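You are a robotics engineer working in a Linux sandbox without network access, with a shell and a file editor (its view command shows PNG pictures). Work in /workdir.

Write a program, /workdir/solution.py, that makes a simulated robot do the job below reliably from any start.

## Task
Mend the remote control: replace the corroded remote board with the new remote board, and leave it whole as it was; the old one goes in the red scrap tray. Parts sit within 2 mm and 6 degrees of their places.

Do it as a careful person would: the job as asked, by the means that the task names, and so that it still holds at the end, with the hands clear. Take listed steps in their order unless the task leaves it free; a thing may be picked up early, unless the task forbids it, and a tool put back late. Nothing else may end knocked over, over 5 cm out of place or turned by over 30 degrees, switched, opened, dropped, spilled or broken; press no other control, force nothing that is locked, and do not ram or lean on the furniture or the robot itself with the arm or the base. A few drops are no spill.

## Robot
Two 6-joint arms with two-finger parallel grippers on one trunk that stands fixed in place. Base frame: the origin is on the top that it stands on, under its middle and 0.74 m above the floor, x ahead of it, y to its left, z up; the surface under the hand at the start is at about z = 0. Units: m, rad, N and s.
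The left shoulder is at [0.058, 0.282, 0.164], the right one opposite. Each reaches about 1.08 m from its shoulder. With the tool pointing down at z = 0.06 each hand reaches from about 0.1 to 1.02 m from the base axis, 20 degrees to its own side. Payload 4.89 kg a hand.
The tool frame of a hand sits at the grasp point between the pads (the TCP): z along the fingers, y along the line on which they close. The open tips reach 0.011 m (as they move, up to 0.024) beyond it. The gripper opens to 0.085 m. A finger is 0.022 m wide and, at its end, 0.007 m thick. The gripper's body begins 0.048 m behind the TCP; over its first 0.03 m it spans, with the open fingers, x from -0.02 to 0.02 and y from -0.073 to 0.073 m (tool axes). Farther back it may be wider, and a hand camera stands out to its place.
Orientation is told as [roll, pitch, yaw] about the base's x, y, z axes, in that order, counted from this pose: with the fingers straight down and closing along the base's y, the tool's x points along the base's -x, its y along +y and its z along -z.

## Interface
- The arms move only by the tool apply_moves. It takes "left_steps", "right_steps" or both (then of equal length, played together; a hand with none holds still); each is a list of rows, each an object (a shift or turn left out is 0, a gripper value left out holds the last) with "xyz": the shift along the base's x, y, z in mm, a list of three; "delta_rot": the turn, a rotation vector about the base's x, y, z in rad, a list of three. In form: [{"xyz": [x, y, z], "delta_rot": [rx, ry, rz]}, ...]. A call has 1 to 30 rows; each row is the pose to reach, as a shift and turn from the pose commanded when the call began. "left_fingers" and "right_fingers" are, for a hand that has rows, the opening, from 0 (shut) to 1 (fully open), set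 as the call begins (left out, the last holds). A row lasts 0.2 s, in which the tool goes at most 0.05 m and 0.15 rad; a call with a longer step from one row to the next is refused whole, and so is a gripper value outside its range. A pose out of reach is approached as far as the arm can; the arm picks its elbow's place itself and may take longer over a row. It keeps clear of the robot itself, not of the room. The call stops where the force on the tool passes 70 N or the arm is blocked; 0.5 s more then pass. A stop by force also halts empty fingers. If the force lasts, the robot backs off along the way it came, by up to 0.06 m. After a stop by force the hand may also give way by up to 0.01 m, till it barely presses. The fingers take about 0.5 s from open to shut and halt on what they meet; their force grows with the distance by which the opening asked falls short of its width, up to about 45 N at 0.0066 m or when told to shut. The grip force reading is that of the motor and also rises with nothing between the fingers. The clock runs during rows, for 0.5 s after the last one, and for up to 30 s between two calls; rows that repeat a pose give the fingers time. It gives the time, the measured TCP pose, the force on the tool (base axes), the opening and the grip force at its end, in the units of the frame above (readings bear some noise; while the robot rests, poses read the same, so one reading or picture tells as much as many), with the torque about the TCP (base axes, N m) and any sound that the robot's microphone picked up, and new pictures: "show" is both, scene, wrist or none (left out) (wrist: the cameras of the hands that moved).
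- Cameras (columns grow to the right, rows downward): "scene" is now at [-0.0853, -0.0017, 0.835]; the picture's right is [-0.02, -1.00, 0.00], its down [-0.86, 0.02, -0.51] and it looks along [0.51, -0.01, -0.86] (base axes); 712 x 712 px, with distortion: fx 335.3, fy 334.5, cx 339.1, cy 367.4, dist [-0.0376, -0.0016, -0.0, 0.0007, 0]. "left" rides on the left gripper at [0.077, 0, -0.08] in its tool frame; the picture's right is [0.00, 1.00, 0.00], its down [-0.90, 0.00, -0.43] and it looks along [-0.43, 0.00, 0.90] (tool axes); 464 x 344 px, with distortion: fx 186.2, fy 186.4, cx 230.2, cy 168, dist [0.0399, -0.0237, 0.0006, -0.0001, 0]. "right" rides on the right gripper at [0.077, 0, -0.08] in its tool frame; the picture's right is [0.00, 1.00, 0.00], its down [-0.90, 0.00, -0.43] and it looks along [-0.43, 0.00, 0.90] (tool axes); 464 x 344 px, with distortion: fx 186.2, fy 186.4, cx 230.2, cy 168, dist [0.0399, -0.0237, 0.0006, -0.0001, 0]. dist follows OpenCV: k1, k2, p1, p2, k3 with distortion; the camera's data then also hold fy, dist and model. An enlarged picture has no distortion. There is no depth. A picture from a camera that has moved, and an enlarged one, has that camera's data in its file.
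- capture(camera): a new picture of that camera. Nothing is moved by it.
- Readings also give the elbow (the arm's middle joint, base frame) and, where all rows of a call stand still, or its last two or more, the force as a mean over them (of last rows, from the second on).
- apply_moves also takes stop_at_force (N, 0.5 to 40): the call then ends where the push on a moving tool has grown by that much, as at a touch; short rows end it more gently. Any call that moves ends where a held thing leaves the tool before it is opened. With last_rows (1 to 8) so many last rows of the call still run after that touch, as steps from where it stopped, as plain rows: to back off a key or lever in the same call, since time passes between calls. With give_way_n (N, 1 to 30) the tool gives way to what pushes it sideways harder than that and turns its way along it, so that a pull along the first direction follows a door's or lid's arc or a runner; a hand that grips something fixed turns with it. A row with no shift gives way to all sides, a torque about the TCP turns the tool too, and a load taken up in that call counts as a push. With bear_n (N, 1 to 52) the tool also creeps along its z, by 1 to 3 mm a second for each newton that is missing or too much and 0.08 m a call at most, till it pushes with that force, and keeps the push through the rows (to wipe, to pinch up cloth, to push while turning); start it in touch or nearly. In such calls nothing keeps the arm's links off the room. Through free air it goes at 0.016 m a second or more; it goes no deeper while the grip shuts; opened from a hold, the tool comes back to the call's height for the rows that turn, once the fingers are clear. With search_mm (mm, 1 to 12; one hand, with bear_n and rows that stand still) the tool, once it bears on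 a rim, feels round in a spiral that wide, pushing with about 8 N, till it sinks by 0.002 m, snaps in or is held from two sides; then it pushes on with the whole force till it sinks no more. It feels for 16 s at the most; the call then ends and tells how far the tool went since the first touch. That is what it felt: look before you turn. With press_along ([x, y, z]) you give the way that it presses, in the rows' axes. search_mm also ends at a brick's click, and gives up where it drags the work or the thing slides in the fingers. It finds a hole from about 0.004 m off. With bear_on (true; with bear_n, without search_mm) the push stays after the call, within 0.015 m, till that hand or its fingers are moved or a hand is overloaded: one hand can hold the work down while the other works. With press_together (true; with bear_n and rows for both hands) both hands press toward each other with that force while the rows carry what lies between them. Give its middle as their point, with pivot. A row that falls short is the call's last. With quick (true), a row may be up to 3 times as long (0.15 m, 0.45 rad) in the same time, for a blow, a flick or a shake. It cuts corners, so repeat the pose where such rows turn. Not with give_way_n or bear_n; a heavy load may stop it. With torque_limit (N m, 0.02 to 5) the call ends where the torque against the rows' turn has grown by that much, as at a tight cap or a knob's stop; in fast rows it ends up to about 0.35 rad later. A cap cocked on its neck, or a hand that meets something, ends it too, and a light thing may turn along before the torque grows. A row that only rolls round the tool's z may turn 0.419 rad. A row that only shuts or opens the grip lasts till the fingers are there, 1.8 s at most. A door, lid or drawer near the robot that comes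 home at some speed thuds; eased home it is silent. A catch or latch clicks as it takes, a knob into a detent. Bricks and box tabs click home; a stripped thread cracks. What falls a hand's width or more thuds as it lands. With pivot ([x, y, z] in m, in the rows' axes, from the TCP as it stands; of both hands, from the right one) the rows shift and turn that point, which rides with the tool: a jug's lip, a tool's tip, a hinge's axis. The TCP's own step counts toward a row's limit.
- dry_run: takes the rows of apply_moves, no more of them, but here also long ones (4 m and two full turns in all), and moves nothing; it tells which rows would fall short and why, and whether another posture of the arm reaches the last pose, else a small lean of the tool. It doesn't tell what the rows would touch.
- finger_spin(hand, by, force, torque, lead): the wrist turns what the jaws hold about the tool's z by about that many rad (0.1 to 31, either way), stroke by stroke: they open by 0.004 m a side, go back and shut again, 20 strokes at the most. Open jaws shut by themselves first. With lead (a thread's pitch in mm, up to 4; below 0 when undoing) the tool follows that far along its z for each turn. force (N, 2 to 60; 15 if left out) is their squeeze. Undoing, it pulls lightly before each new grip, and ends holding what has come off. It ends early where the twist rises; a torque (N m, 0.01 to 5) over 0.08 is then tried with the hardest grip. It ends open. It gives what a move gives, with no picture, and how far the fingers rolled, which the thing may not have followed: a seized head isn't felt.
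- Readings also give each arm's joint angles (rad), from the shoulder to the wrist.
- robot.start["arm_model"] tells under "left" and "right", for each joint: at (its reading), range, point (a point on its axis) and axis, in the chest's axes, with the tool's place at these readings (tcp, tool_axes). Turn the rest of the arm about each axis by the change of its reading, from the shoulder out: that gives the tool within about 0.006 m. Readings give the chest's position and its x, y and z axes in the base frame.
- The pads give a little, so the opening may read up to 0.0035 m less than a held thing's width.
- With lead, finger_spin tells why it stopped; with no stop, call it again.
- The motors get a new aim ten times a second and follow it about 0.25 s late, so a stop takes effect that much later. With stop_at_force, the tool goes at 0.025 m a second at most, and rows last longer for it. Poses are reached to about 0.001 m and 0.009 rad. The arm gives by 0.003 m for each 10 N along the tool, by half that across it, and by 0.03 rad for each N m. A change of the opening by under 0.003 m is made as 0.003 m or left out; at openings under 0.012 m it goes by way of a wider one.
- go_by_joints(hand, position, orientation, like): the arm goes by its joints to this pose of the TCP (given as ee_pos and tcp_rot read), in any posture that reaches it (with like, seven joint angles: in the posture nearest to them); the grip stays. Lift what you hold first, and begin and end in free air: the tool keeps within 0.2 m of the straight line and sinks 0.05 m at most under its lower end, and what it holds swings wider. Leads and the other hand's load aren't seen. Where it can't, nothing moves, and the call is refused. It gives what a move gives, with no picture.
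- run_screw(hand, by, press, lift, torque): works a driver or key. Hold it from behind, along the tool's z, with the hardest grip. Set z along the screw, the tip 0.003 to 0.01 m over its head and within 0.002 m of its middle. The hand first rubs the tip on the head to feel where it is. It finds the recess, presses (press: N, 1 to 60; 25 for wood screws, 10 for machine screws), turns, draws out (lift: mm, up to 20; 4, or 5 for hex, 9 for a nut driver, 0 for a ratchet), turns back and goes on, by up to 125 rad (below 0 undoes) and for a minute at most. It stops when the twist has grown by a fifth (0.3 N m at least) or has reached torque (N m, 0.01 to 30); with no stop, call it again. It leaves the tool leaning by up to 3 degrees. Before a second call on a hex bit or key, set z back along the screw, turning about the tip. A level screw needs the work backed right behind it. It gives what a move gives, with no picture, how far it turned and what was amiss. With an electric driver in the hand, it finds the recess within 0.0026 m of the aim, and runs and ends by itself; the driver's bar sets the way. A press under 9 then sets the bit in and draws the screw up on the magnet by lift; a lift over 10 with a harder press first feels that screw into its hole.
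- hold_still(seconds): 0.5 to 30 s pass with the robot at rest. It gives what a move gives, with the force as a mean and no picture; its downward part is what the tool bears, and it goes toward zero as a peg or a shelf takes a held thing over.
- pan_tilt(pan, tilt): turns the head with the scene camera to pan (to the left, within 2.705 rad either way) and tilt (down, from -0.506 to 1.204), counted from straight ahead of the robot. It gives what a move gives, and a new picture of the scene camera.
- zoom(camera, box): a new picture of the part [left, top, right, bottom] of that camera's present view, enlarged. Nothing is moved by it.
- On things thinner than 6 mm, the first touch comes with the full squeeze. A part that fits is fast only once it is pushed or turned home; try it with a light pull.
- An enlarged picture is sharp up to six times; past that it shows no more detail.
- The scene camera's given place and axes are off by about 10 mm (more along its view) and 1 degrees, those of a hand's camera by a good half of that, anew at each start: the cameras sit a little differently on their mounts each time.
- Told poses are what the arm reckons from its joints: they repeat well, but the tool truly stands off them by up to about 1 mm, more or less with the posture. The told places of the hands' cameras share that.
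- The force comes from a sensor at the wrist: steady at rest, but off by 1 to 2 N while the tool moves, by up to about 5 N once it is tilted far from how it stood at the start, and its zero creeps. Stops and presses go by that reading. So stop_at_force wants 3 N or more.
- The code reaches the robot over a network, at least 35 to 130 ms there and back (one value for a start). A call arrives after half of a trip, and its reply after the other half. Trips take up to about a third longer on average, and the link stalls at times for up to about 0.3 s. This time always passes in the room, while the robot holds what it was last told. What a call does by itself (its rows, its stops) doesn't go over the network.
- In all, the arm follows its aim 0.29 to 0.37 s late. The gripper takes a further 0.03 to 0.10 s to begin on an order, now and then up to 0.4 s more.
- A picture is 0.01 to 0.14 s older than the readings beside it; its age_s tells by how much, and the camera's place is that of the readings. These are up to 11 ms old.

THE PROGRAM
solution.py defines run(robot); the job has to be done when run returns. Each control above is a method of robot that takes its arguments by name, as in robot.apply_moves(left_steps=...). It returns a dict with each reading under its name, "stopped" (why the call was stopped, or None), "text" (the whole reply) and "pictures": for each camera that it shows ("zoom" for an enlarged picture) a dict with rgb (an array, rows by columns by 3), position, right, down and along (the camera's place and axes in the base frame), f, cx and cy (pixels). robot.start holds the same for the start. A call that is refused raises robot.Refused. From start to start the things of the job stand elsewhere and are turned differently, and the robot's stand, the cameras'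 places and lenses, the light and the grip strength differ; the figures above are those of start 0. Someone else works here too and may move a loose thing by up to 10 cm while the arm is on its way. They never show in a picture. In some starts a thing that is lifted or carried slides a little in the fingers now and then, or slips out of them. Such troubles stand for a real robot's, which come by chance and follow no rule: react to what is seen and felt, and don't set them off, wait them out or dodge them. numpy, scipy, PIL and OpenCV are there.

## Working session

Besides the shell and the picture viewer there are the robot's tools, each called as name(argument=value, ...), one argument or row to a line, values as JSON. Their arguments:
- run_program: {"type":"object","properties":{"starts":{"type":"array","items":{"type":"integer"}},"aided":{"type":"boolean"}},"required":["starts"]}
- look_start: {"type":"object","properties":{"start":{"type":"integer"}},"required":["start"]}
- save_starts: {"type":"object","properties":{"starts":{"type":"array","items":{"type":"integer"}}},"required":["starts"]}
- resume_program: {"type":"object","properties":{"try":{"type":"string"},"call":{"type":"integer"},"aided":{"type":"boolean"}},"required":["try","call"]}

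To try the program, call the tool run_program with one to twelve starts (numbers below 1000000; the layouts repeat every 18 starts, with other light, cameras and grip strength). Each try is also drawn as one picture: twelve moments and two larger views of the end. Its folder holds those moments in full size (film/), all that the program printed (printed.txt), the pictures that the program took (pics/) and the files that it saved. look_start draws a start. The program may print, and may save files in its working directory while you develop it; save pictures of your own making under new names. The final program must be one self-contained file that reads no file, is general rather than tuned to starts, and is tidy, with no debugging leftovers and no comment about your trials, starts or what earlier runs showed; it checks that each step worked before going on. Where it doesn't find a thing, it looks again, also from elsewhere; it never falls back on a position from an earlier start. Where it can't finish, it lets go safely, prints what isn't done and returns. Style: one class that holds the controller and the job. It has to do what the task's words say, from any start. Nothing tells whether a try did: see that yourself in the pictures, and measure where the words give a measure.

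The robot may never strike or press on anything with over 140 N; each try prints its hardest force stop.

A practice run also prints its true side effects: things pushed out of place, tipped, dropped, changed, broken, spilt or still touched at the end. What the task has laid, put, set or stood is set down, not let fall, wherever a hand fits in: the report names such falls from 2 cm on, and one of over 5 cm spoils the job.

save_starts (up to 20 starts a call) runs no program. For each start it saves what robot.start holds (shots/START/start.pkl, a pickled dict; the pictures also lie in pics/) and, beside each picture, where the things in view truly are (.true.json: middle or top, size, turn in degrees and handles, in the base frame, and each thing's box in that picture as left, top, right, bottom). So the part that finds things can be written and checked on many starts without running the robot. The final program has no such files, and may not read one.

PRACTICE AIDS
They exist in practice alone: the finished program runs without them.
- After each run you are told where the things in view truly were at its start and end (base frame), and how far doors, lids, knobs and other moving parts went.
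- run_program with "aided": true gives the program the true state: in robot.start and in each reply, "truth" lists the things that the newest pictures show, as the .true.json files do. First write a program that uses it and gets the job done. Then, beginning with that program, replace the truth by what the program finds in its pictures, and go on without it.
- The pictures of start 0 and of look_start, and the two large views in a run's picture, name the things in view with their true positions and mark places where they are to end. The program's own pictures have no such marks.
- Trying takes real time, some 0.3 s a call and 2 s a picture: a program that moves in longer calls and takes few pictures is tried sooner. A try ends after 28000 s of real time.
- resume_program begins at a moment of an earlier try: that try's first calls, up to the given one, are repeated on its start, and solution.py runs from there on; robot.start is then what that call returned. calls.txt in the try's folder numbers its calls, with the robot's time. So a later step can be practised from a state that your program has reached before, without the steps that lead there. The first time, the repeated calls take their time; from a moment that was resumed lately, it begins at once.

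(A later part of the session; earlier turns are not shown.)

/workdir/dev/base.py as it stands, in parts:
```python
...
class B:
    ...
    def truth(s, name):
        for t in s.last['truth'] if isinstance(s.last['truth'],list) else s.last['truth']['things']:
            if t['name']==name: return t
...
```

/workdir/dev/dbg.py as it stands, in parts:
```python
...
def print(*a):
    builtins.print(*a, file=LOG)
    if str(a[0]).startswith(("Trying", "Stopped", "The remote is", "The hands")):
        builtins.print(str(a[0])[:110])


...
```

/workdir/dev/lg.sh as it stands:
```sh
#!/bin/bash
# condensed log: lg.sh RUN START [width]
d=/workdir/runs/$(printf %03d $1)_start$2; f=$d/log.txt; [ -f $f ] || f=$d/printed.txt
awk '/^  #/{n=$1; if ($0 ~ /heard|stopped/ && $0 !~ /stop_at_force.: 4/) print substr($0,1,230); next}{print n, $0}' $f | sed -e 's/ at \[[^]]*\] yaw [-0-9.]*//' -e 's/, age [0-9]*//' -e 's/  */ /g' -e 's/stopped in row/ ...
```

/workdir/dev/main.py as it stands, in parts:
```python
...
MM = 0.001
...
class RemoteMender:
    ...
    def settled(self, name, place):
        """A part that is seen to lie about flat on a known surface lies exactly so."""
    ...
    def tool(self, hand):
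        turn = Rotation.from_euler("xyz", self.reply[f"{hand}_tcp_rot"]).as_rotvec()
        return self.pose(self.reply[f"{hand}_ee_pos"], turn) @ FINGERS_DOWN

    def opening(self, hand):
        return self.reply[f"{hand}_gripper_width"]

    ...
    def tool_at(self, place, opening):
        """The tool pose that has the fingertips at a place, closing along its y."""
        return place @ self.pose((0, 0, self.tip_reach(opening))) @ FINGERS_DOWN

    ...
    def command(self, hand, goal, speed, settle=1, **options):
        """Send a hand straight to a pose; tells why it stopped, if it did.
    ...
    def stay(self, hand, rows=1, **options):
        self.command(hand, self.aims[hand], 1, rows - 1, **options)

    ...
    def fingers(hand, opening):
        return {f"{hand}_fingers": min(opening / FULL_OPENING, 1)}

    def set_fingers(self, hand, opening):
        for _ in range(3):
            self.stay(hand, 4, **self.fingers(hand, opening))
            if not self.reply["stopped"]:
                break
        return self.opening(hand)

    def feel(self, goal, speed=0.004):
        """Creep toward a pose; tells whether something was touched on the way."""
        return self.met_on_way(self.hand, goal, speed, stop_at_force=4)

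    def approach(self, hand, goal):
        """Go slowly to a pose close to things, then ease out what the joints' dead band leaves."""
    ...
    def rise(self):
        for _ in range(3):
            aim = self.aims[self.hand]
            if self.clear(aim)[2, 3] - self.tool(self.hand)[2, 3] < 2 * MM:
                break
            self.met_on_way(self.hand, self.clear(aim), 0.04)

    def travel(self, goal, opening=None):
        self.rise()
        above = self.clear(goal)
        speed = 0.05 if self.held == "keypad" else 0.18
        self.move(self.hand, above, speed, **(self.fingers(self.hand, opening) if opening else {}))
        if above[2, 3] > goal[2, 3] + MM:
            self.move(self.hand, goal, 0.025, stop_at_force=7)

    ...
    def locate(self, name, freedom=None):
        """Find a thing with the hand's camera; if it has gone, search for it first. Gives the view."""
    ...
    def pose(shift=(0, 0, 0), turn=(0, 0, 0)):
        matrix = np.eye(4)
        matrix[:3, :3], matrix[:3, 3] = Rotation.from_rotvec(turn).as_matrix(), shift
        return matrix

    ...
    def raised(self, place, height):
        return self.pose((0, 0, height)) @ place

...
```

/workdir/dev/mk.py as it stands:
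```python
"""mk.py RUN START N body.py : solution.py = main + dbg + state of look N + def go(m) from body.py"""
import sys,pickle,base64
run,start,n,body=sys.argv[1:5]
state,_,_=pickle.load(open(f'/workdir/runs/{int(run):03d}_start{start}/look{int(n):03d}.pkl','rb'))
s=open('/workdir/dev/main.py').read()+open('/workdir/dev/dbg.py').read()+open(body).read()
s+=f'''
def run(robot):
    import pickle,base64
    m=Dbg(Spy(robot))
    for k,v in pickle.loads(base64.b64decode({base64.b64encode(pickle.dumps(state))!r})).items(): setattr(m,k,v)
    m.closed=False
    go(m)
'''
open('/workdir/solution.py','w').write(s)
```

run_program(
  starts=[1,3,7,10,11,12,13,14,15,16],
  aided=true,
)

```text
start 1: the program ran to its end; ended at 541 s after 325 calls; force stops 0; side effects: none; picture: runs/026_start1/film.png
truly, at the start (base frame, m): remote body middle [0.338, 0.059, 0.02], turned -130.0 degrees; new remote board middle [0.386, -0.205, 0.016], turned -98.0 degrees; rubber keypad middle [0.351, 0.075, 0.032], turned -130.0 degrees; face plate middle [0.351, 0.075, 0.026], turned -130.0 degrees; red scrap tray top [0.381, 0.22, 0.011], turned 82.0 degrees; remote control leaflet middle [0.625, 0.015, 0.133], turned -90.0 degrees; scrap tray middle [0.381, 0.22, 0.016], turned -98.0 degrees; job board middle [0.341, 0.014, 0.008], turned -98.0 degrees
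truly, at the end (base frame, m): remote body middle [0.338, 0.059, 0.02], turned -131.0 degrees; new remote board middle [0.351, 0.074, 0.026], turned -131.0 degrees; rubber keypad middle [0.351, 0.073, 0.032], turned -131.0 degrees; face plate middle [0.311, -0.195, 0.013], turned -98.0 degrees; corroded remote board middle [0.381, 0.221, 0.012], turned -8.0 degrees; red scrap tray top [0.381, 0.22, 0.011], turned 82.0 degrees; blue t-shirt middle [0.503, 0.652, 0.046], its own corners (two of the hem, then the upper outer ends) [[0.461, 0.553, 0.002], [0.479, 0.585, 0.001], [0.543, 0.555, 0.03], [0.529, 0.555, 0.004]], the middle of its top edge [0.525, 0.71, 0.079], 13% lying open; scrap tray middle [0.381, 0.22, 0.016], turned -98.0 degrees
Trying again to fit the keypad: the keypad slipped out of the fingers.
Trying again to fit the keypad: the keypad is no longer where it was.
Trying again to fit the keypad: the keypad is no longer where it was.
Trying again to fit the keypad: the keypad is no longer where it was.
Trying again to fit the keypad: the keypad cannot be made out in the fingers.
Trying again to fit the keypad: the keypad cannot be made out in the fingers.
Trying again to fit the keypad: the keypad cannot be made out in the fingers.
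Trying again to fit the keypad: the keypad cannot be made out in the fingers.
Trying again to fit the keypad: the keypad cannot be made out in the fingers.
Trying again to fit the keypad: the keypad cannot be made out in the fingers.
Trying again to fit the keypad: the keypad cannot be made out in the fingers.
Trying again to fit the keypad: the keypad cannot be made out in the fingers.
Stopped: could not fit the keypad.

start 3: the program ran to its end; ended at 498 s after 331 calls; force stops 0; side effects: none; picture: runs/026_start3/film.png
truly, at the start (base frame, m): remote body middle [0.297, -0.048, 0.02], turned -70.0 degrees; new remote board middle [0.428, -0.211, 0.016], turned -88.0 degrees; rubber keypad middle [0.29, -0.03, 0.032], turned -70.0 degrees; face plate middle [0.29, -0.03, 0.026], turned -70.0 degrees; red scrap tray top [0.345, 0.206, 0.011], turned 92.0 degrees; remote control leaflet middle [0.608, 0.041, 0.133], turned -91.0 degrees; scrap tray middle [0.345, 0.206, 0.016], turned -88.0 degrees; job board middle [0.344, -0.005, 0.008], turned -88.0 degrees
truly, at the end (base frame, m): remote body middle [0.296, -0.05, 0.02], turned -69.0 degrees; new remote board middle [0.288, -0.032, 0.026], turned -69.0 degrees; rubber keypad middle [0.289, -0.032, 0.032], turned -70.0 degrees; face plate middle [0.289, -0.031, 0.026], turned -69.0 degrees; corroded remote board middle [0.345, 0.206, 0.012], turned 3.0 degrees; red scrap tray top [0.345, 0.205, 0.011], turned 92.0 degrees; blue t-shirt middle [0.503, 0.652, 0.046], its own corners (two of the hem, then the upper outer ends) [[0.461, 0.553, 0.002], [0.479, 0.585, 0.001], [0.543, 0.555, 0.03], [0.529, 0.555, 0.004]], the middle of its top edge [0.525, 0.71, 0.079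], 13% lying open; scrap tray middle [0.345, 0.205, 0.016], turned -88.0 degrees
Trying again to put the old board in the scrap tray: the old board slipped out of the fingers.
Trying again to put the old board in the scrap tray: the old board slipped out of the fingers.
Trying again to fit the new board: the new board slipped out of the fingers.
Trying again to fit the keypad: the keypad slipped out of the fingers.
Trying again to snap the face plate on: the face plate stopped short of its seat.
The remote is mended, and the old board is in the scrap tray.

start 7: the program ran to its end; ended at 382 s after 243 calls; force stops 0; side effects: none; picture: runs/026_start7/film.png
truly, at the start (base frame, m): remote body middle [0.284, 0.037, 0.02], turned -124.0 degrees; new remote board middle [0.364, -0.142, 0.016], turned -92.0 degrees; rubber keypad middle [0.295, 0.054, 0.032], turned -124.0 degrees; face plate middle [0.295, 0.054, 0.026], turned -124.0 degrees; red scrap tray top [0.31, 0.28, 0.011], turned 88.0 degrees; remote control leaflet middle [0.544, -0.043, 0.133], turned -92.0 degrees; blue t-shirt middle [0.454, 0.701, 0.046], its own corners (two of the hem, then the upper outer ends) [[0.411, 0.603, 0.002], [0.43, 0.635, 0.001], [0.494, 0.605, 0.03], [0.479, 0.605, 0.004]], the middle of its top edge [0.475, 0.76, 0.079], 13% lying open; scrap tray middle [0.31, 0.28, 0.016], turned -92.0 degrees
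truly, at the end (base frame, m): remote body middle [0.283, 0.037, 0.02], turned -124.0 degrees; new remote board middle [0.295, 0.053, 0.026], turned -124.0 degrees; rubber keypad middle [0.294, 0.053, 0.032], turned -124.0 degrees; face plate middle [0.294, 0.054, 0.026], turned -124.0 degrees; corroded remote board middle [0.311, 0.28, 0.012], turned -1.0 degrees; red scrap tray top [0.31, 0.28, 0.011], turned 88.0 degrees; scrap tray middle [0.31, 0.28, 0.016], turned -92.0 degrees; blue t-shirt middle [0.454, 0.701, 0.046], its own corners (two of the hem, then the upper outer ends) [[0.411, 0.603, 0.002], [0.43, 0.635, 0.001], [0.494, 0.605, 0.03], [0.479, 0.605, 0.004]], the middle of its top edge [0.475, 0.76, 0.079], 13% lying open
The remote is mended, and the old board is in the scrap tray.

start 10: the program ran to its end; ended at 273 s after 156 calls; force stops 0; side effects: none; picture: runs/026_start10/film.png
truly, at the start (base frame, m): remote body middle [0.328, 0.01, 0.02], turned -87.0 degrees; new remote board middle [0.427, -0.192, 0.016], turned -91.0 degrees; rubber keypad middle [0.327, 0.03, 0.032], turned -87.0 degrees; face plate middle [0.327, 0.03, 0.026], turned -87.0 degrees; red scrap tray top [0.367, 0.228, 0.011], turned 89.0 degrees; remote control leaflet middle [0.616, -0.061, 0.133], turned -90.0 degrees; scrap tray middle [0.367, 0.228, 0.016], turned -91.0 degrees; job board middle [0.354, 0.019, 0.008], turned -91.0 degrees
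truly, at the end (base frame, m): remote body middle [0.328, 0.01, 0.02], turned -87.0 degrees; new remote board middle [0.427, -0.192, 0.016], turned -91.0 degrees; rubber keypad middle [0.277, -0.191, 0.02], turned -91.0 degrees; face plate middle [0.351, -0.192, 0.013], turned -91.0 degrees; corroded remote board middle [0.374, 0.174, 0.018], turned -1.0 degrees; red scrap tray top [0.367, 0.228, 0.011], turned 89.0 degrees; blue t-shirt middle [0.504, 0.651, 0.046], its own corners (two of the hem, then the upper outer ends) [[0.461, 0.553, 0.002], [0.48, 0.585, 0.001], [0.544, 0.555, 0.03], [0.529, 0.555, 0.004]], the middle of its top edge [0.525, 0.71, 0.079], 13% lying open; scrap tray middle [0.367, 0.228, 0.016], turned -91.0 degrees
Trying again to put the old board in the scrap tray: the old board slipped out of the fingers.
Stopped: cannot find the old board.

start 11: the program ran to its end; ended at 324 s after 209 calls; force stops 0; side effects: none; picture: runs/026_start11/film.png
truly, at the start (base frame, m): remote body middle [0.296, -0.051, 0.02], turned -83.0 degrees; new remote board middle [0.422, -0.212, 0.016], turned -90.0 degrees; rubber keypad middle [0.294, -0.031, 0.032], turned -83.0 degrees; face plate middle [0.294, -0.031, 0.026], turned -83.0 degrees; red scrap tray top [0.356, 0.208, 0.011], turned 90.0 degrees; remote control leaflet middle [0.61, -0.071, 0.133], turned -88.0 degrees; scrap tray middle [0.356, 0.208, 0.016], turned -90.0 degrees; job board middle [0.347, -0.002, 0.008], turned -90.0 degrees
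truly, at the end (base frame, m): remote body middle [0.292, -0.051, 0.02], turned -82.0 degrees; new remote board middle [0.422, -0.212, 0.016], turned -90.0 degrees; rubber keypad middle [0.271, -0.226, 0.02], turned -90.0 degrees; face plate middle [0.348, -0.226, 0.013], turned -90.0 degrees; corroded remote board middle [0.334, -0.004, 0.008], turned -81.0 degrees; red scrap tray top [0.356, 0.208, 0.011], turned 90.0 degrees; blue t-shirt middle [0.504, 0.651, 0.046], its own corners (two of the hem, then the upper outer ends) [[0.461, 0.553, 0.002], [0.48, 0.585, 0.001], [0.544, 0.555, 0.03], [0.529, 0.555, 0.004]], the middle of its top edge [0.525, 0.71, 0.079], 13% lying open; scrap tray middle [0.356, 0.208, 0.016], turned -90.0 degrees
Trying again to put the old board in the scrap tray: the old board slipped out of the fingers.
Trying again to put the old board in the scrap tray: stopped in row 4 (left hand): the force on the tool chang
Trying again to put the old board in the scrap tray: stopped in row 5 (left hand): the force on the tool chang
Trying again to put the old board in the scrap tray: stopped in row 4 (left hand): the force on the tool chang
Trying again to put the old board in the scrap tray: stopped in row 5 (left hand): the force on the tool chang
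Trying again to put the old board in the scrap tray: stopped in row 5 (left hand): the force on the tool chang
Trying again to put the old board in the scrap tray: stopped in row 5 (left hand): the force on the tool chang
Trying again to put the old board in the scrap tray: stopped in row 4 (left hand): the force on the tool chang
Trying again to put the old board in the scrap tray: stopped in row 5 (left hand): the force on the tool chang
Trying again to put the old board in the scrap tray: stopped in row 5 (left hand): the force on the tool chang
Trying again to put the old board in the scrap tray: stopped in row 4 (left hand): the force on the tool chang
Trying again to put the old board in the scrap tray: stopped in row 5 (left hand): the force on the tool chang
Stopped: could not put the old board in the scrap tray.

start 12: the program ran to its end; ended at 554 s after 370 calls; force stops 0; side effects: none; picture: runs/026_start12/film.png
truly, at the start (base frame, m): remote body middle [0.335, -0.053, 0.02], turned -66.0 degrees; new remote board middle [0.442, -0.197, 0.016], turned -85.0 degrees; rubber keypad middle [0.326, -0.035, 0.032], turned -66.0 degrees; face plate middle [0.326, -0.035, 0.026], turned -66.0 degrees; red scrap tray top [0.344, 0.216, 0.011], turned 95.0 degrees; remote control leaflet middle [0.62, 0.07, 0.133], turned -91.0 degrees; scrap tray middle [0.344, 0.216, 0.016], turned -85.0 degrees; job board middle [0.35, 0.006, 0.008], turned -85.0 degrees
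truly, at the end (base frame, m): remote body middle [0.333, -0.053, 0.02], turned -65.0 degrees; new remote board middle [0.442, -0.197, 0.016], turned -85.0 degrees; rubber keypad middle [0.394, 0.011, 0.012], turned -85.0 degrees; face plate middle [0.294, -0.21, 0.013], turned -85.0 degrees; corroded remote board middle [0.343, 0.226, 0.012], turned 5.0 degrees; red scrap tray top [0.344, 0.219, 0.011], turned 95.0 degrees; blue t-shirt middle [0.504, 0.651, 0.046], its own corners (two of the hem, then the upper outer ends) [[0.461, 0.553, 0.002], [0.48, 0.585, 0.001], [0.544, 0.555, 0.03], [0.529, 0.555, 0.004]], the middle of its top edge [0.525, 0.71, 0.079], 13% lying open; scrap tray middle [0.344, 0.219, 0.016], turned -85.0 degrees; remote control leaflet middle [0.62, 0.07, 0.133], turned -91.0 degrees
Trying again to put the old board in the scrap tray: the old board slipped out of the fingers.
Trying again to put the old board in the scrap tray: the old board slipped out of the fingers.
Trying again to put the old board in the scrap tray: the fingers did not close on the old board.
Trying again to put the old board in the scrap tray: the fingers did not close on the old board.
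Trying again to put the old board in the scrap tray: the fingers did not close on the old board.
Trying again to put the old board in the scrap tray: the fingers did not close on the old board.
Trying again to put the old board in the scrap tray: the fingers did not close on the old board.
Trying again to put the old board in the scrap tray: the fingers did not close on the old board.
Trying again to put the old board in the scrap tray: the fingers did not close on the old board.
Trying again to put the old board in the scrap tray: the fingers did not close on the old board.
Trying again to put the old board in the scrap tray: the fingers did not close on the old board.
Trying again to put the old board in the scrap tray: the fingers did not close on the old board.
Stopped: could not put the old board in the scrap tray.

start 13: the program ran to its end; ended at 421 s after 272 calls; force stops 0; side effects: none; picture: runs/026_start13/film.png
truly, at the start (base frame, m): remote body middle [0.264, 0.095, 0.02], turned -46.0 degrees; new remote board middle [0.317, -0.149, 0.016], turned -92.0 degrees; rubber keypad middle [0.25, 0.109, 0.032], turned -46.0 degrees; face plate middle [0.25, 0.109, 0.026], turned -46.0 degrees; red scrap tray top [0.265, 0.273, 0.011], turned 88.0 degrees; remote control leaflet middle [0.506, 0.125, 0.133], turned -91.0 degrees; blue t-shirt middle [0.404, 0.701, 0.046], its own corners (two of the hem, then the upper outer ends) [[0.361, 0.603, 0.002], [0.38, 0.635, 0.001], [0.444, 0.605, 0.03], [0.429, 0.605, 0.004]], the middle of its top edge [0.425, 0.76, 0.079], 13% lying open; job board middle [0.249, 0.063, 0.008], turned -92.0 degrees
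truly, at the end (base frame, m): remote body middle [0.267, 0.097, 0.02], turned -46.0 degrees; new remote board middle [0.254, 0.112, 0.026], turned -46.0 degrees; rubber keypad middle [0.253, 0.112, 0.032], turned -46.0 degrees; face plate middle [0.253, 0.112, 0.026], turned -46.0 degrees; corroded remote board middle [0.265, 0.274, 0.012], turned -1.0 degrees; red scrap tray top [0.265, 0.273, 0.011], turned 88.0 degrees; remote control leaflet middle [0.506, 0.125, 0.133], turned -91.0 degrees; blue t-shirt middle [0.404, 0.701, 0.046], its own corners (two of the hem, then the upper outer ends) [[0.361, 0.603, 0.002], [0.38, 0.635, 0.001], [0.444, 0.605, 0.03], [0.429, 0.605, 0.004]], the middle of its top edge [0.425, 0.76, 0.079], 13% lying open; scrap tray middle [0.265, 0.273, 0.016], turned -92.0 degrees
Trying again to take the keypad out: the keypad slipped out of the fingers.
The remote is mended, and the old board is in the scrap tray.

start 14: the program ran to its end; ended at 417 s after 273 calls; force stops 0; side effects: none; picture: runs/026_start14/film.png
truly, at the start (base frame, m): remote body middle [0.299, -0.008, 0.02], turned -88.0 degrees; new remote board middle [0.444, -0.156, 0.016], turned -86.0 degrees; rubber keypad middle [0.298, 0.012, 0.032], turned -88.0 degrees; face plate middle [0.298, 0.012, 0.026], turned -88.0 degrees; red scrap tray top [0.347, 0.258, 0.011], turned 94.0 degrees; remote control leaflet middle [0.617, 0.072, 0.133], turned -89.0 degrees; scrap tray middle [0.347, 0.258, 0.016], turned -86.0 degrees; job board middle [0.353, 0.048, 0.008], turned -86.0 degrees
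truly, at the end (base frame, m): remote body middle [0.3, -0.009, 0.02], turned -89.0 degrees; new remote board middle [0.299, 0.011, 0.026], turned -89.0 degrees; rubber keypad middle [0.3, 0.011, 0.032], turned -89.0 degrees; face plate middle [0.3, 0.011, 0.026], turned -89.0 degrees; corroded remote board middle [0.347, 0.257, 0.012], turned 4.0 degrees; red scrap tray top [0.347, 0.258, 0.011], turned 94.0 degrees; scrap tray middle [0.347, 0.258, 0.016], turned -86.0 degrees; blue t-shirt middle [0.504, 0.701, 0.046], its own corners (two of the hem, then the upper outer ends) [[0.461, 0.603, 0.002], [0.48, 0.635, 0.001], [0.544, 0.605, 0.03], [0.529, 0.605, 0.004]], the middle of its top edge [0.525, 0.76, 0.079], 13% lying open; remote control leaflet middle [0.617, 0.072, 0.133], turned -89.0 degrees
Trying again to snap the face plate on: the face plate stopped short of its seat.
The remote is mended, and the old board is in the scrap tray.

start 15: the program ran to its end; ended at 475 s after 332 calls; force stops 0; side effects: none; picture: runs/026_start15/film.png
truly, at the start (base frame, m): remote body middle [0.324, 0.004, 0.02], turned -123.0 degrees; new remote board middle [0.405, -0.195, 0.016], turned -95.0 degrees; rubber keypad middle [0.334, 0.02, 0.032], turned -123.0 degrees; face plate middle [0.334, 0.02, 0.026], turned -123.0 degrees; red scrap tray top [0.376, 0.229, 0.011], turned 85.0 degrees; remote control leaflet middle [0.617, 0.009, 0.133], turned -93.0 degrees; scrap tray middle [0.376, 0.229, 0.016], turned -95.0 degrees
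truly, at the end (base frame, m): remote body middle [0.326, 0.002, 0.02], turned -123.0 degrees; new remote board middle [0.337, 0.018, 0.026], turned -123.0 degrees; rubber keypad middle [0.336, 0.019, 0.032], turned -123.0 degrees; face plate middle [0.33, -0.19, 0.013], turned -95.0 degrees; corroded remote board middle [0.377, 0.229, 0.012], turned -5.0 degrees; red scrap tray top [0.376, 0.229, 0.011], turned 85.0 degrees; blue t-shirt middle [0.504, 0.651, 0.046], its own corners (two of the hem, then the upper outer ends) [[0.461, 0.553, 0.002], [0.48, 0.585, 0.001], [0.544, 0.555, 0.03], [0.529, 0.555, 0.004]], the middle of its top edge [0.525, 0.71, 0.079], 13% lying open; scrap tray middle [0.376, 0.229, 0.016], turned -95.0 degrees
Trying again to fit the keypad: the keypad does not sit in its place.
Trying again to fit the keypad: the keypad cannot be made out in the fingers.
Trying again to fit the keypad: the keypad cannot be made out in the fingers.
Trying again to fit the keypad: the keypad cannot be made out in the fingers.
Trying again to fit the keypad: the keypad cannot be made out in the fingers.
Trying again to fit the keypad: the keypad cannot be made out in the fingers.
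Trying again to fit the keypad: the keypad cannot be made out in the fingers.
Trying again to fit the keypad: the keypad cannot be made out in the fingers.
Trying again to fit the keypad: the keypad cannot be made out in the fingers.
Trying again to fit the keypad: the keypad cannot be made out in the fingers.
Trying again to fit the keypad: the keypad cannot be made out in the fingers.
Trying again to fit the keypad: the keypad cannot be made out in the fingers.
Stopped: could not fit the keypad.

start 16: the program ran to its end; ended at 387 s after 244 calls; force stops 0; side effects: none; picture: runs/026_start16/film.png
truly, at the start (base frame, m): remote body middle [0.313, 0.115, 0.02], turned -62.0 degrees; new remote board middle [0.346, -0.143, 0.016], turned -92.0 degrees; rubber keypad middle [0.304, 0.133, 0.032], turned -62.0 degrees; face plate middle [0.304, 0.133, 0.026], turned -62.0 degrees; red scrap tray top [0.292, 0.278, 0.011], turned 88.0 degrees; remote control leaflet middle [0.556, -0.015, 0.133], turned -87.0 degrees; blue t-shirt middle [0.454, 0.701, 0.046], its own corners (two of the hem, then the upper outer ends) [[0.411, 0.603, 0.002], [0.43, 0.635, 0.001], [0.494, 0.605, 0.03], [0.479, 0.605, 0.004]], the middle of its top edge [0.475, 0.76, 0.079], 13% lying open; scrap tray middle [0.292, 0.278, 0.016], turned -92.0 degrees; job board middle [0.277, 0.068, 0.008], turned -92.0 degrees
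truly, at the end (base frame, m): remote body middle [0.311, 0.112, 0.02], turned -62.0 degrees; new remote board middle [0.302, 0.13, 0.026], turned -62.0 degrees; rubber keypad middle [0.302, 0.13, 0.032], turned -62.0 degrees; face plate middle [0.302, 0.13, 0.026], turned -62.0 degrees; corroded remote board middle [0.292, 0.278, 0.012], turned -1.0 degrees; red scrap tray top [0.292, 0.278, 0.011], turned 88.0 degrees; blue t-shirt middle [0.454, 0.701, 0.046], its own corners (two of the hem, then the upper outer ends) [[0.411, 0.603, 0.002], [0.43, 0.635, 0.001], [0.494, 0.605, 0.03], [0.479, 0.605, 0.004]], the middle of its top edge [0.475, 0.76, 0.079], 13% lying open; scrap tray middle [0.292, 0.278, 0.016], turned -92.0 degrees
The remote is mended, and the old board is in the scrap tray.
```

```bash
cd /workdir && cat > dev/f.sh <<'EOF'
#!/bin/bash
# f.sh RUN START A B [width]
awk -v a=$3 -v b=$4 '/^  #/{n=substr($1,2)+0} n>=a&&n<=b' /workdir/runs/$(printf %03d $1)_start$2/log.txt | sed -e 's/ at \[\([^]]*\)\]/ \1/' -e 's/  */ /g' -e 's/ (left hand)//' -e "s/'//g" -e 's/stop_at_force/saf/' -e 's/, age [0-9]*//' -e 's/the force on the tool changed.*/F/' -e 's/stopped in row/row/' -e 's/; the comm.*//' -e 's/, / /g'| cut -c1-${5:-170}
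EOF
chmod +x dev/f.sh; for s in 3 10 11 12 13 1; do echo "== $s"; grep -n "slipped" runs/026_start$s/log.txt | head -4 | while IFS=: read ln rest; do head -$ln runs/026_start$s/log.txt | awk '/HOLD/{h=$0} /^  #/{a=b;b=c;c=d;d=$0} /left the tool/{t=$0} END{print h; print t}' | sed -e 's/  */ /g' -e 's/, / /g' -e 's/; the comm.*//' -e 's/ at \[\([^]]*\)\]/ \1/' | cut -c1-170; done; done
```

```text
== 3
 HOLD [-0.3 -0.4 21.7 0.2 -9.1 -0.2] old board 288.1 -28. 46.9 yaw -70.3 tilt 0.6 | ERR xy [-0.9 2. ] z -1.1 yaw -0.3 (tilt 0 age 0)
 #106 176s l n12 [0.3189 0.0439 0.0691] [0.0 0.003 -0.618] F[-0.2 -0.1 -0.1] w0.0333 g0.0 ['stopped in row 6 (left hand): the held thing left the tool
 HOLD [-0.3 -0.4 21.7 0.2 -9.1 -0.2] old board 288.1 -28. 46.9 yaw -70.3 tilt 0.6 | ERR xy [-0.9 2. ] z -1.1 yaw -0.3 (tilt 0 age 0)
 #122 200s l n6 [0.2979 0.0766 0.0503] [0.002 -0.001 -1.181] F[0.0 -0.1 -0.9] w0.0344 g0.0 ['stopped in row 3 (left hand): the held thing left the tool
 HOLD [-47.6 1.2 23.3 3.6 -5.5 6.4] old board 342.9 207.6 36.4 yaw 3.0 tilt 0.2 | ERR xy [-1.1 1.6] z 0.4 yaw 0.0 (tilt 1 age 0)
 #167 268s l n5 [0.4274 -0.2091 0.069] [-0.001 -0.003 -1.536] F[-0.4 -0.2 -1.2] w0.0339 g0.1 ['stopped in row 5 (left hand): the held thing left the tool
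 HOLD [ 0.4 -0.5 21.8 47.3 -9.6 -0.1] new board 286.9 -29.4 43.  yaw -69.5 tilt 0.2 | ERR xy [-1.1 1.6] z -0.0 yaw -0.5 (tilt 1 age 0)
 #167 268s l n5 [0.4274 -0.2091 0.069] [-0.001 -0.003 -1.536] F[-0.4 -0.2 -1.2] w0.0339 g0.1 ['stopped in row 5 (left hand): the held thing left the tool
== 10
 HOLD [-0.8 2. 21.9 -5. -4.5 -2.7] old board 378.7 147.7 47.7 yaw -0.5 tilt 0.5 | ERR xy [-0.3 1.7] z -0.3 yaw 0.5 (tilt 0 age 0)
 #120 204s l n4 [0.3658 0.2265 0.0693] [-0.01 -0.002 -0.011] F[-0.2 -0.8 -0.3] w0.0324 g0.0 ['stopped in row 4 (left hand): the held thing left the tool
== 11
 HOLD [ -0. -1.7 21.6 12. -11.3 -4.1] old board 286.6 -30.6 47.3 yaw -82.3 tilt 1.2 | ERR xy [-1.4 0.4] z -0.7 yaw -0.3 (tilt 1 age 0)
 #114 183s l n14 [0.3063 0.0093 0.0692] [-0.007 0.0 -1.082] F[-1.3 0.1 -1.0] w0.034 g0.1 ['stopped in row 4 (left hand): the held thing left the tool
== 12
 HOLD [-0.7 -0.8 22.2 7.2 2. -7.3] old board 323.9 -35.8 46.6 yaw -64.9 tilt 0.4 | ERR xy [-1.1 0.2] z -0.4 yaw 0.1 (tilt 0 age 0)
 #115 188s l n12 [0.3525 0.1348 0.0702] [0.003 0.002 0.087] F[-1.0 -0.2 -0.7] w0.0344 g0.0 ['stopped in row 12 (left hand): the held thing left the tool
 HOLD [-0.1 0.7 24.2 3.6 -3.9 -2.6] old board 353.4 133.2 47.8 yaw 5.1 tilt 0.4 | ERR xy [-0.6 0.2] z -1.2 yaw 0.1 (tilt 1 age 0)
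 #133 213s l n4 [0.3431 0.2157 0.0694] [0.002 0.0 0.077] F[-0.9 -0.3 -1.1] w0.034 g0.0 ['stopped in row 4 (left hand): the held thing left the tool
== 13
 HOLD [ 1.3 0.4 24.3 -7. 2.1 -3. ] face plate  243.7 -146.4 31.7 yaw -91.6 tilt 0.3 | ERR xy [0.7 1.6] z 0.7 yaw 0.4 (tilt 0 age 0)

== 1
 HOLD [ 0.3 -0.6 22.1 2. -6.2 3.3] keypad  236.2 -183.6 45.9 yaw -98.3 tilt 0.2 | ERR xy [-0.8 -0.6] z -0.1 yaw -0.3 (tilt 0 age 0)
```

```bash
cd /workdir && dev/f.sh 26 10 100 122 | head -34; dev/f.sh 26 3 160 168; dev/lg.sh 26 10 100 | grep -A1 "= put the old"
```

```text
 #100 172s l n4 [0.2765 -0.1899 0.0381] [-0.003 -0.003 -1.586] F[-0.3 0.0 -0.3] w0.0464 g0.0 {left_fingers: 0.539} 
 #101 174s l n7 [0.2766 -0.1899 0.08] [-0.002 -0.003 -1.586] F[-0.2 -0.8 -0.9] w0.0464 g0.0 
 #102 176s l n2 [0.2754 -0.2095 0.08] [-0.004 -0.003 -1.578] F[0.2 -0.4 -0.2] w0.0852 g0.1 {left_fingers: 1.0} 
 #103 177s l n4 [0.2761 -0.2095 0.0699] [-0.004 -0.003 -1.578] F[-1.1 -0.9 -0.1] w0.0852 g0.1 {saf: 7} 
 #104 178s l n1 [0.2761 -0.2095 0.0699] [-0.004 -0.003 -1.578] F[-0.7 -0.9 0.0] w0.0852 g0.0 {show: wrist} 
 ACCEPT [1.0 0.2 0.18] keypad 276.2 -189.9 15.6 yaw -90.7 tilt 0.4 | ERR xy [-0.8 1.1] z 0.6 yaw 0.3 (tilt 0)
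===== put the old board in the scrap tray
 #105 180s l n3 [0.2762 -0.2095 0.0799] [-0.004 -0.003 -1.578] F[-0.2 -0.8 -0.6] w0.0852 g0.0 
 #106 182s l n8 [0.3274 0.0114 0.08] [-0.004 0.001 -1.518] F[-0.1 -0.3 0.6] w0.0852 g0.0 {left_fingers: 1.0} 
 #107 184s l n4 [0.3272 0.0119 0.0699] [-0.004 0.003 -1.518] F[-0.3 0.0 -0.6] w0.0852 g0.0 {saf: 7} 
 #108 184s l n1 [0.3273 0.0119 0.07] [-0.004 0.003 -1.518] F[-0.3 -0.1 -0.5] w0.0852 g0.1 {show: wrist} 
 ACCEPT [0.88 0.28 0.27] old board 326.1 31.8 24.5 yaw -86.6 tilt 0.5 | ERR xy [0.1 0.8] z -0.5 yaw 0.4 (tilt 0)
 #109 186s l n3 [0.3273 0.0118 0.0803] [-0.004 0.003 -1.518] F[-0.6 0.4 -1.0] w0.0852 g0.0 
 #110 187s l n2 [0.3255 0.0323 0.0799] [0.005 -0.007 -1.51] F[0.3 -1.5 -0.8] w0.0464 g0.0 {left_fingers: 0.539} 
 #111 189s l n4 [0.3256 0.0322 0.0658] [0.005 -0.005 -1.509] F[-0.3 -0.1 -0.1] w0.0464 g0.0 {saf: 7} 
 #112 190s l n5 [0.3257 0.032 0.0545] [0.005 -0.005 -1.509] F[0.2 -0.4 0.2] w0.0464 g0.0 {saf: 7} 
 #113 191s l n1 [0.3257 0.0319 0.0546] [0.005 -0.007 -1.51] F[0.2 -0.5 -0.2] w0.0464 g0.1 {show: wrist} 
 ACCEPT [0.89 0.28 0.27] old board 326. 31.9 25.1 yaw -86.7 tilt 0.5 | ERR xy [0. 0.9] z 0.1 yaw 0.3 (tilt 0)
 #114 193s l n4 [0.326 0.0318 0.0465] [-0.004 0.004 -1.509] F[-0.2 -0.1 -0.1] w0.0464 g0.0 {saf: 7} 
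 #115 195s l n4 [0.3259 0.0318 0.0467] [-0.004 0.004 -1.509] F[0.1 -0.6 -0.5] w0.038 g19.1 {left_fingers: 0.399} 
 #116 196s l n4 [0.3258 0.0316 0.0685] [-0.004 0.004 -1.509] F[0.0 -0.3 -1.3] w0.038 g18.5 
 #117 198s l n1 [0.3258 0.0316 0.0684] [-0.004 0.004 -1.509] F[0.3 -0.4 -1.5] w0.038 g18.2 {show: wrist} 
 HOLD [ 0.4 0.3 21.6 0.5 -8.1 1.2] old board 325.9 32.1 46.8 yaw -86.5 tilt 0.3 | ERR xy [-0.1 1.1] z -0.2 yaw 0.5 (tilt 0)
 #118 201s l n14 [0.3781 0.1458 0.0697] [0.003 0.009 -0.011] F[-0.5 -1.1 -0.9] w0.038 g18.3 
 #119 202s l n1 [0.378 0.1457 0.0696] [0.003 0.009 -0.011] F[-0.5 -1.0 -0.9] w0.038 g18.3 {show: wrist} 
 HOLD [-0.8 2. 21.9 -5. -4.5 -2.7] old board 378.7 147.7 47.7 yaw -0.5 tilt 0.5 | ERR xy [-0.3 1.7] z -0.3 yaw 0.5 (tilt 0)
 ACCEPT [1.0 1.0 0.67] scrap tray 366.1 229.8 7.3 yaw -0.4 tilt 0.0 | ERR xy [-0.9 1.8] z 0.3 yaw 0.6 (tilt 0)
 #120 204s l n4 [0.3658 0.2265 0.0693] [-0.01 -0.002 -0.011] F[-0.2 -0.8 -0.3] w0.0324 g0.0 [row 4: the held thing left the tool
 #121 205s l n1 [0.3658 0.2265 0.0693] [-0.01 -0.002 -0.011] F[-0.1 -0.9 -0.5] w0.0324 g0.0 
 #122 206s l n1 [0.3658 0.2264 0.0693] [-0.01 -0.002 -0.011] F[0.3 -0.7 -0.3] w0.0324 g0.2 
Trying again to put the old board in the scrap tray: the old board slipped out of the fingers.
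 #160 258s l n3 [0.4276 -0.2299 0.0802] [-0.002 -0.002 -1.527] F[0.1 0.0 -1.2] w0.0851 g0.0 
 #161 259s l n2 [0.4266 -0.2094 0.0796] [-0.003 -0.01 -1.527] F[-0.3 -0.3 -0.4] w0.0464 g0.0 {left_fingers: 0.539} 
 #162 261s l n6 [0.4267 -0.2097 0.0553] [-0.003 -0.01 -1.527] F[0.3 -0.5 -0.1] w0.0464 g0.0 {saf: 7} 
 #163 263s l n5 [0.4265 -0.2096 0.0445] [-0.004 -0.01 -1.534] F[0.1 0.2 0.1] w0.0464 g0.0 {saf: 7} 
 #164 264s l n1 [0.4265 -0.2096 0.0444] [-0.004 -0.01 -1.536] F[-0.3 0.2 -0.2] w0.0464 g0.0 {show: wrist} 
 ACCEPT [1.0 0.3 0.29] new board 426.9 -209.6 14.1 yaw -87.7 tilt 0.8 | ERR xy [-1.1 1.4] z -0.9 yaw 0.3 (tilt 0)
 #165 265s l n4 [0.4266 -0.21 0.038] [-0.003 -0.002 -1.536] F[0.0 -0.5 0.0] w0.0464 g0.1 {saf: 7} 
 #166 267s l n4 [0.4266 -0.21 0.038] [-0.003 -0.002 -1.536] F[-0.2 -0.4 -0.1] w0.0376 g17.5 {left_fingers: 0.399} 
 #167 268s l n5 [0.4274 -0.2091 0.069] [-0.001 -0.003 -1.536] F[-0.4 -0.2 -1.2] w0.0339 g0.1 [row 5: the held thing left the tool
 #168 269s l n1 [0.4274 -0.209 0.069] [-0.001 -0.002 -1.536] F[-0.1 -0.4 -1.2] w0.0339 g0.1 
#104 ===== put the old board in the scrap tray
#108 ACCEPT [0.88, 0.28, 0.27] old board tilt 0.5 | ERR xy [0.1 0.8] z -0.5 yaw 0.4 (tilt 0)
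```

```bash
cd /workdir && cat > dev/g2.py <<'EOF'

def go(m):
    name="old board"
    def tz():
        t=m.robot.truth["corroded remote board"]; return round(m.tool('left')[2,3]*1000-t["foot_top_z"][0]*1000,1), t['tilt']
    for sq,tips in ((0.034,-4),(0.0365,-4),(0.034,-3),(0.0365,-2),(0.034,-2),(0.0365,-1),(0.034,-1),(0.0365,0),(0.034,0),(0.0365,0),(0.034,0)):
        m.locate(name); place=m.settled(name,m.places[name])
        if place[2,3]<0.02: tips=0
        m.travel(m.tool_at(m.raised(place,0.014),0.038),0.045)
        m.approach('left',m.tool_at(m.raised(place,tips*MM),0.038))
        g=m.aims['left']
        out=[]
        def rec(): m.stay('left',show='wrist'); out.append((round(m.opening('left')*1000,1),m.reply['left_grip_force'],*tz()))
        m.stay('left',4,**m.fingers('left',sq)); rec()
        m.command('left',m.raised(g,0.02),0.04); rec()
        for k in range(2):
            m.command('left',m.raised(g,0.02)@m.pose((0,-0.09,0),(0,0,-0.4)),0.18)
            m.command('left',m.raised(g,0.02),0.18); rec()
        print("RES",sq,tips,round(place[2,3]*1000,1),out)
        if m.opening('left')>0.037:
            m.approach('left',m.raised(g,0.005)); m.feel(m.raised(g,-0.001))
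        m.set_fingers('left',0.045); m.rise()
EOF
python3 dev/mk.py 26 10 108 dev/g2.py
```

```text
(no output)
```

resume_program(
  try="026_start10",
  call=108,
  aided=true,
)

```text
start 10: the program crashed; ended at 371 s after 122 calls; force stops 0; side effects: rc body is still touched; picture: runs/027_start10/film.png
truly, at the start (base frame, m): remote body middle [0.328, 0.01, 0.02], turned -87.0 degrees; new remote board middle [0.427, -0.192, 0.016], turned -91.0 degrees; rubber keypad middle [0.327, 0.03, 0.032], turned -87.0 degrees; face plate middle [0.327, 0.03, 0.026], turned -87.0 degrees; red scrap tray top [0.367, 0.228, 0.011], turned 89.0 degrees; remote control leaflet middle [0.616, -0.061, 0.133], turned -90.0 degrees; scrap tray middle [0.367, 0.228, 0.016], turned -91.0 degrees; job board middle [0.354, 0.019, 0.008], turned -91.0 degrees
truly, at the end (base frame, m): remote body middle [0.328, 0.011, 0.02], turned -86.0 degrees; new remote board middle [0.427, -0.192, 0.016], turned -91.0 degrees; rubber keypad middle [0.277, -0.191, 0.02], turned -91.0 degrees; face plate middle [0.351, -0.192, 0.013], turned -91.0 degrees; corroded remote board middle [0.273, 0.025, 0.008], turned -78.0 degrees; job board middle [0.354, 0.019, 0.008], turned -91.0 degrees; scrap tray middle [0.367, 0.228, 0.016], turned -91.0 degrees; remote control leaflet middle [0.616, -0.061, 0.133], turned -90.0 degrees
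Traceback (most recent call last):
  File "solution.py", line 1094, in run
    go(m)
    ~~^^^
  File "solution.py", line 1075, in go
    m.approach('left',m.tool_at(m.raised(place,tips*MM),0.038))
    ~~~~~~~~~~^^^^^^^^^^^^^^^^^^^^^^^^^^^^^^^^^^^^^^^^^^^^^^^^^
  File "solution.py", line 468, in approach
    self.move(hand, goal, 0.015, stop_at_force=7)
    ~~~~~~~~~^^^^^^^^^^^^^^^^^^^^^^^^^^^^^^^^^^^^
  File "solution.py", line 446, in move
    raise InterruptedError(self.reply["stopped"])
InterruptedError: stopped in row 4 (left hand): the force on the tool changed by as much as was asked; the commanded pose now lies on the row's line, as far along as the tool got
```

```bash
cd /workdir && grep -h "RES\|floor" runs/027*/log.txt | sed 's/np.float64//g'; grep -c "left the tool" runs/027*/log.txt
```

```text
RES 0.034 -4 25.6 [(38.0, 18.5, (19.2), 0), (38.0, 18.2, (19.0), 0), (38.0, 18.1, (18.9), 0), (38.0, 18.4, (19.2), 0)]
RES 0.0365 -4 25.6 [(38.0, 38.0, (19.4), 0), (38.0, 37.1, (19.2), 0), (38.0, 37.4, (19.7), 0), (38.0, 16.7, (20.0), 0)]
RES 0.034 -3 25.6 [(38.0, 18.4, (20.2), 0), (38.0, 18.0, (19.8), 0), (38.0, 17.9, (20.2), 0), (38.0, 18.2, (20.1), 0)]
RES 0.0365 -2 25.6 [(38.0, 17.5, (21.4), 0), (38.0, 17.3, (21.0), 0), (38.0, 17.7, (21.5), 0), (38.0, 17.0, (21.0), 0)]
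RES 0.034 -2 25.6 [(38.0, 18.5, (21.1), 0), (38.0, 18.7, (21.6), 0), (32.4, 0.1, (58.8), 0), (32.4, 0.0, (59.0), 0)]
1
```

```bash
cd /workdir && dev/lg.sh 26 15 130 | awk '/= fit the keypad/{f=1} f' | head -22; dev/lg.sh 26 1 130 | awk '/= fit the keypad/{f=1} f' | grep -v "REJECT.*0\.[0-3][0-9]*, " | head -32
```

```text
#168 ===== fit the keypad
#172 ACCEPT [1.0, 0.3, 0.29] body tilt 0.0 | ERR xy [-0.4 0. ] z 0.1 yaw -0.4 (tilt 0)
#176 ACCEPT [1.0, 0.22, 0.18] keypad tilt 0.6 | ERR xy [-1.4 -0.3] z 0.3 yaw 0.0 (tilt 0)
#185 ACCEPT [0.94, 0.25, 0.25] keypad tilt 0.6 | ERR xy [-1.5 -0.2] z 0.6 yaw -0.0 (tilt 0)
#189 HOLD [ -0.3 -1.2 21.4 3. -16.6 3. ] keypad tilt 0.7 | ERR xy [-0.6 -0. ] z 0.5 yaw -0.4 (tilt 0)
#191 HOLD [ -0.6 -0.6 21.4 2.9 -17.7 0.4] keypad tilt 0.2 | ERR xy [-1.1 -0.1] z 0.9 yaw -0.1 (tilt 1)
#191 ACCEPT [1.0, 0.95] body tilt 0.0 | ERR xy [-0.5 0.1] z 0.1 yaw -0.4 (tilt 0)
#194 HOLD [ -0.8 -0.6 21.4 2.8 -16.9 1.7] keypad tilt 0.3 | ERR xy [-0.8 -0.1] z 1.2 yaw 0.4 (tilt 1)
#203 ACCEPT [0.79, 0.23, 0.17] keypad tilt 0.6 | ERR xy [-0.4 -1. ] z 2.4 yaw -0.4 (tilt 9)
#207 ACCEPT [0.87, 0.64, 0.41] body tilt 0.0 | ERR xy [-1.3 -0.2] z 0.1 yaw -0.4 (tilt 0)
#207 Trying again to fit the keypad: the keypad does not sit in its place.
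#211 ACCEPT [0.88, 0.65, 0.46] body tilt 0.0 | ERR xy [-1.3 0.3] z 0.1 yaw -0.4 (tilt 0)
#215 ACCEPT [0.75, 0.23, 0.17] keypad tilt 0.7 | ERR xy [-0.4 -0.7] z 2.9 yaw -0.5 (tilt 9)
#220 ACCEPT [0.78, 0.25, 0.23] keypad tilt 1.2 | ERR xy [-0.4 -1.1] z 3.2 yaw -0.5 (tilt 9)
#224 NOHOLD [-0.3 0.1 23. 2. -1. -2.8] keypad tilt 0.0 | ERR xy [ 0.4 -2.3] z 3.4 yaw 0.5 (tilt 9)
#227 NOHOLD [-0.3 0.1 23. 2. -1. -2.8] keypad tilt 0.2 | ERR xy [ 0.6 -1.4] z 4.3 yaw 0.6 (tilt 9)
#227 ACCEPT [1.0, 0.9, 0.83] body tilt 0.0 | ERR xy [-1.1 -0.1] z 0.1 yaw -0.4 (tilt 0)
#230 NOHOLD [-0.3 0.1 23. 2. -1. -2.8] keypad tilt 0.2 | ERR xy [ 0.8 -1.6] z 4.4 yaw 0.6 (tilt 9)
#230 Trying again to fit the keypad: the keypad cannot be made out in the fingers.
#231 NOHOLD [-0.3 0.1 23. 2. -1. -2.8] keypad tilt 0.2 | ERR xy [ 0.8 -1.5] z 4.4 yaw 0.6 (tilt 9)
#234 NOHOLD [-0.3 0.1 23. 2. -1. -2.8] keypad tilt 0.2 | ERR xy [ 0.7 -1.4] z 3.4 yaw 0.6 (tilt 9)
#234 ACCEPT [1.0, 0.88, 0.39] body tilt 0.0 | ERR xy [-1.2 -0.2] z 0.1 yaw -0.4 (tilt 0)
#166 ===== fit the keypad
#170 ACCEPT [1.0, 0.37, 0.29] body tilt 0.0 | ERR xy [-0.7 -1. ] z -0.4 yaw -0.2 (tilt 0)
#174 ACCEPT [0.96, 0.21, 0.16] keypad tilt 0.4 | ERR xy [-1.3 -1.1] z -0.2 yaw -0.4 (tilt 0)
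#179 ACCEPT [0.89, 0.24, 0.19] keypad tilt 0.4 | ERR xy [-1.5 -1. ] z -0.0 yaw -0.4 (tilt 0)
#183 HOLD [ 0.3 -0.6 22.1 2. -6.2 3.3] keypad tilt 0.2 | ERR xy [-0.8 -0.6] z -0.1 yaw -0.3 (tilt 0)
#192 Trying again to fit the keypad: the keypad slipped out of the fingers.
#196 ACCEPT [1.0, 0.42, 0.27] body tilt 0.0 | ERR xy [-0.8 -1. ] z -0.3 yaw -0.2 (tilt 0)
#200 REJECT [0.5, 0.43, 0.23] keypad tilt 0.8 | ERR xy [ 92. 212.4] z 16.3 yaw -30.0 (tilt 18)
#204 ACCEPT [0.57, 0.26, 0.25, 0.22] keypad tilt 0.8 | ERR xy [1.7 7.1] z 29.1 yaw 1.6 (tilt 18)
#206 REJECT [0.52, 0.49, 0.21] keypad tilt 0.2 | ERR xy [-2.4 -0.5] z 8.3 yaw -0.5 (tilt 18)
#206 REJECT [0.52, 0.51, 0.25] keypad tilt 0.3 | ERR xy [-2.4 -0.5] z 8.4 yaw -0.5 (tilt 18)
#210 ACCEPT [0.57, 0.25, 0.25, 0.23] keypad tilt 0.8 | ERR xy [1.8 7.1] z 28.9 yaw 1.6 (tilt 18)
#212 ACCEPT [0.69, 0.57, 0.21] keypad tilt 1.1 | ERR xy [-2.8 -0.4] z 6.7 yaw -0.2 (tilt 18)
#220 Trying again to fit the keypad: the keypad is no longer where it was.
#224 ACCEPT [1.0, 0.38, 0.29] body tilt 0.0 | ERR xy [-0.8 -1. ] z -0.3 yaw -0.2 (tilt 0)
#228 ACCEPT [0.37, 0.31, 0.22, 0.2] keypad tilt 0.7 | ERR xy [-2.8 -0.6] z 6.6 yaw -0.6 (tilt 18)
#231 ACCEPT [0.62, 0.21, 0.19] keypad tilt 1.4 | ERR xy [-3.3 -0.3] z 3.7 yaw -0.3 (tilt 18)
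#235 Trying again to fit the keypad: the keypad is no longer where it was.
#239 ACCEPT [1.0, 0.38, 0.31] body tilt 0.0 | ERR xy [-0.9 -1.3] z -0.2 yaw -0.2 (tilt 0)
#243 ACCEPT [0.65, 0.18, 0.17] keypad tilt 2.3 | ERR xy [-2.9 -0.5] z 5.3 yaw -0.1 (tilt 18)
#248 Trying again to fit the keypad: the keypad is no longer where it was.
#252 ACCEPT [1.0, 0.41, 0.31] body tilt 0.0 | ERR xy [-0.8 -1.1] z -0.3 yaw -0.2 (tilt 0)
#256 ACCEPT [0.37, 0.31, 0.25, 0.21] keypad tilt 0.5 | ERR xy [-2.7 -0.6] z 7.0 yaw -0.5 (tilt 18)
#259 ACCEPT [0.64, 0.18, 0.16] keypad tilt 0.3 | ERR xy [-2.6 -0.5] z 7.5 yaw -0.5 (tilt 18)
#263 ACCEPT [0.55, 0.25, 0.19] keypad tilt 0.7 | ERR xy [-2.4 -0. ] z 8.2 yaw -0.3 (tilt 18)
#269 NOHOLD [-12.8 -0.1 23.1 0. -2. -1.1] keypad tilt 0.0 | ERR xy [-2.7 0.3] z 8.2 yaw -2.5 (tilt 18)
#271 NOHOLD [-12.8 -0.1 23.1 0. -2. -1.1] keypad tilt 0.2 | ERR xy [-2. 0.9] z 7.8 yaw -2.3 (tilt 18)
#271 ACCEPT [0.88, 0.2, 0.16] body tilt 0.0 | ERR xy [-0.6 -1. ] z -0.3 yaw -0.2 (tilt 0)
#276 NOHOLD [-12.8 -0.1 23.1 0. -2. -1.1] keypad tilt 0.2 | ERR xy [-2.7 1.5] z 8.3 yaw -2.3 (tilt 18)
#276 Trying again to fit the keypad: the keypad cannot be made out in the fingers.
#277 NOHOLD [-12.8 -0.1 23.1 0. -2. -1.1] keypad tilt 0.2 | ERR xy [-2.7 1.5] z 8.3 yaw -2.3 (tilt 18)
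#279 NOHOLD [-12.8 -0.1 23.1 0. -2. -1.1] keypad tilt 0.2 | ERR xy [-2.1 1.3] z 8.0 yaw -2.3 (tilt 18)
```

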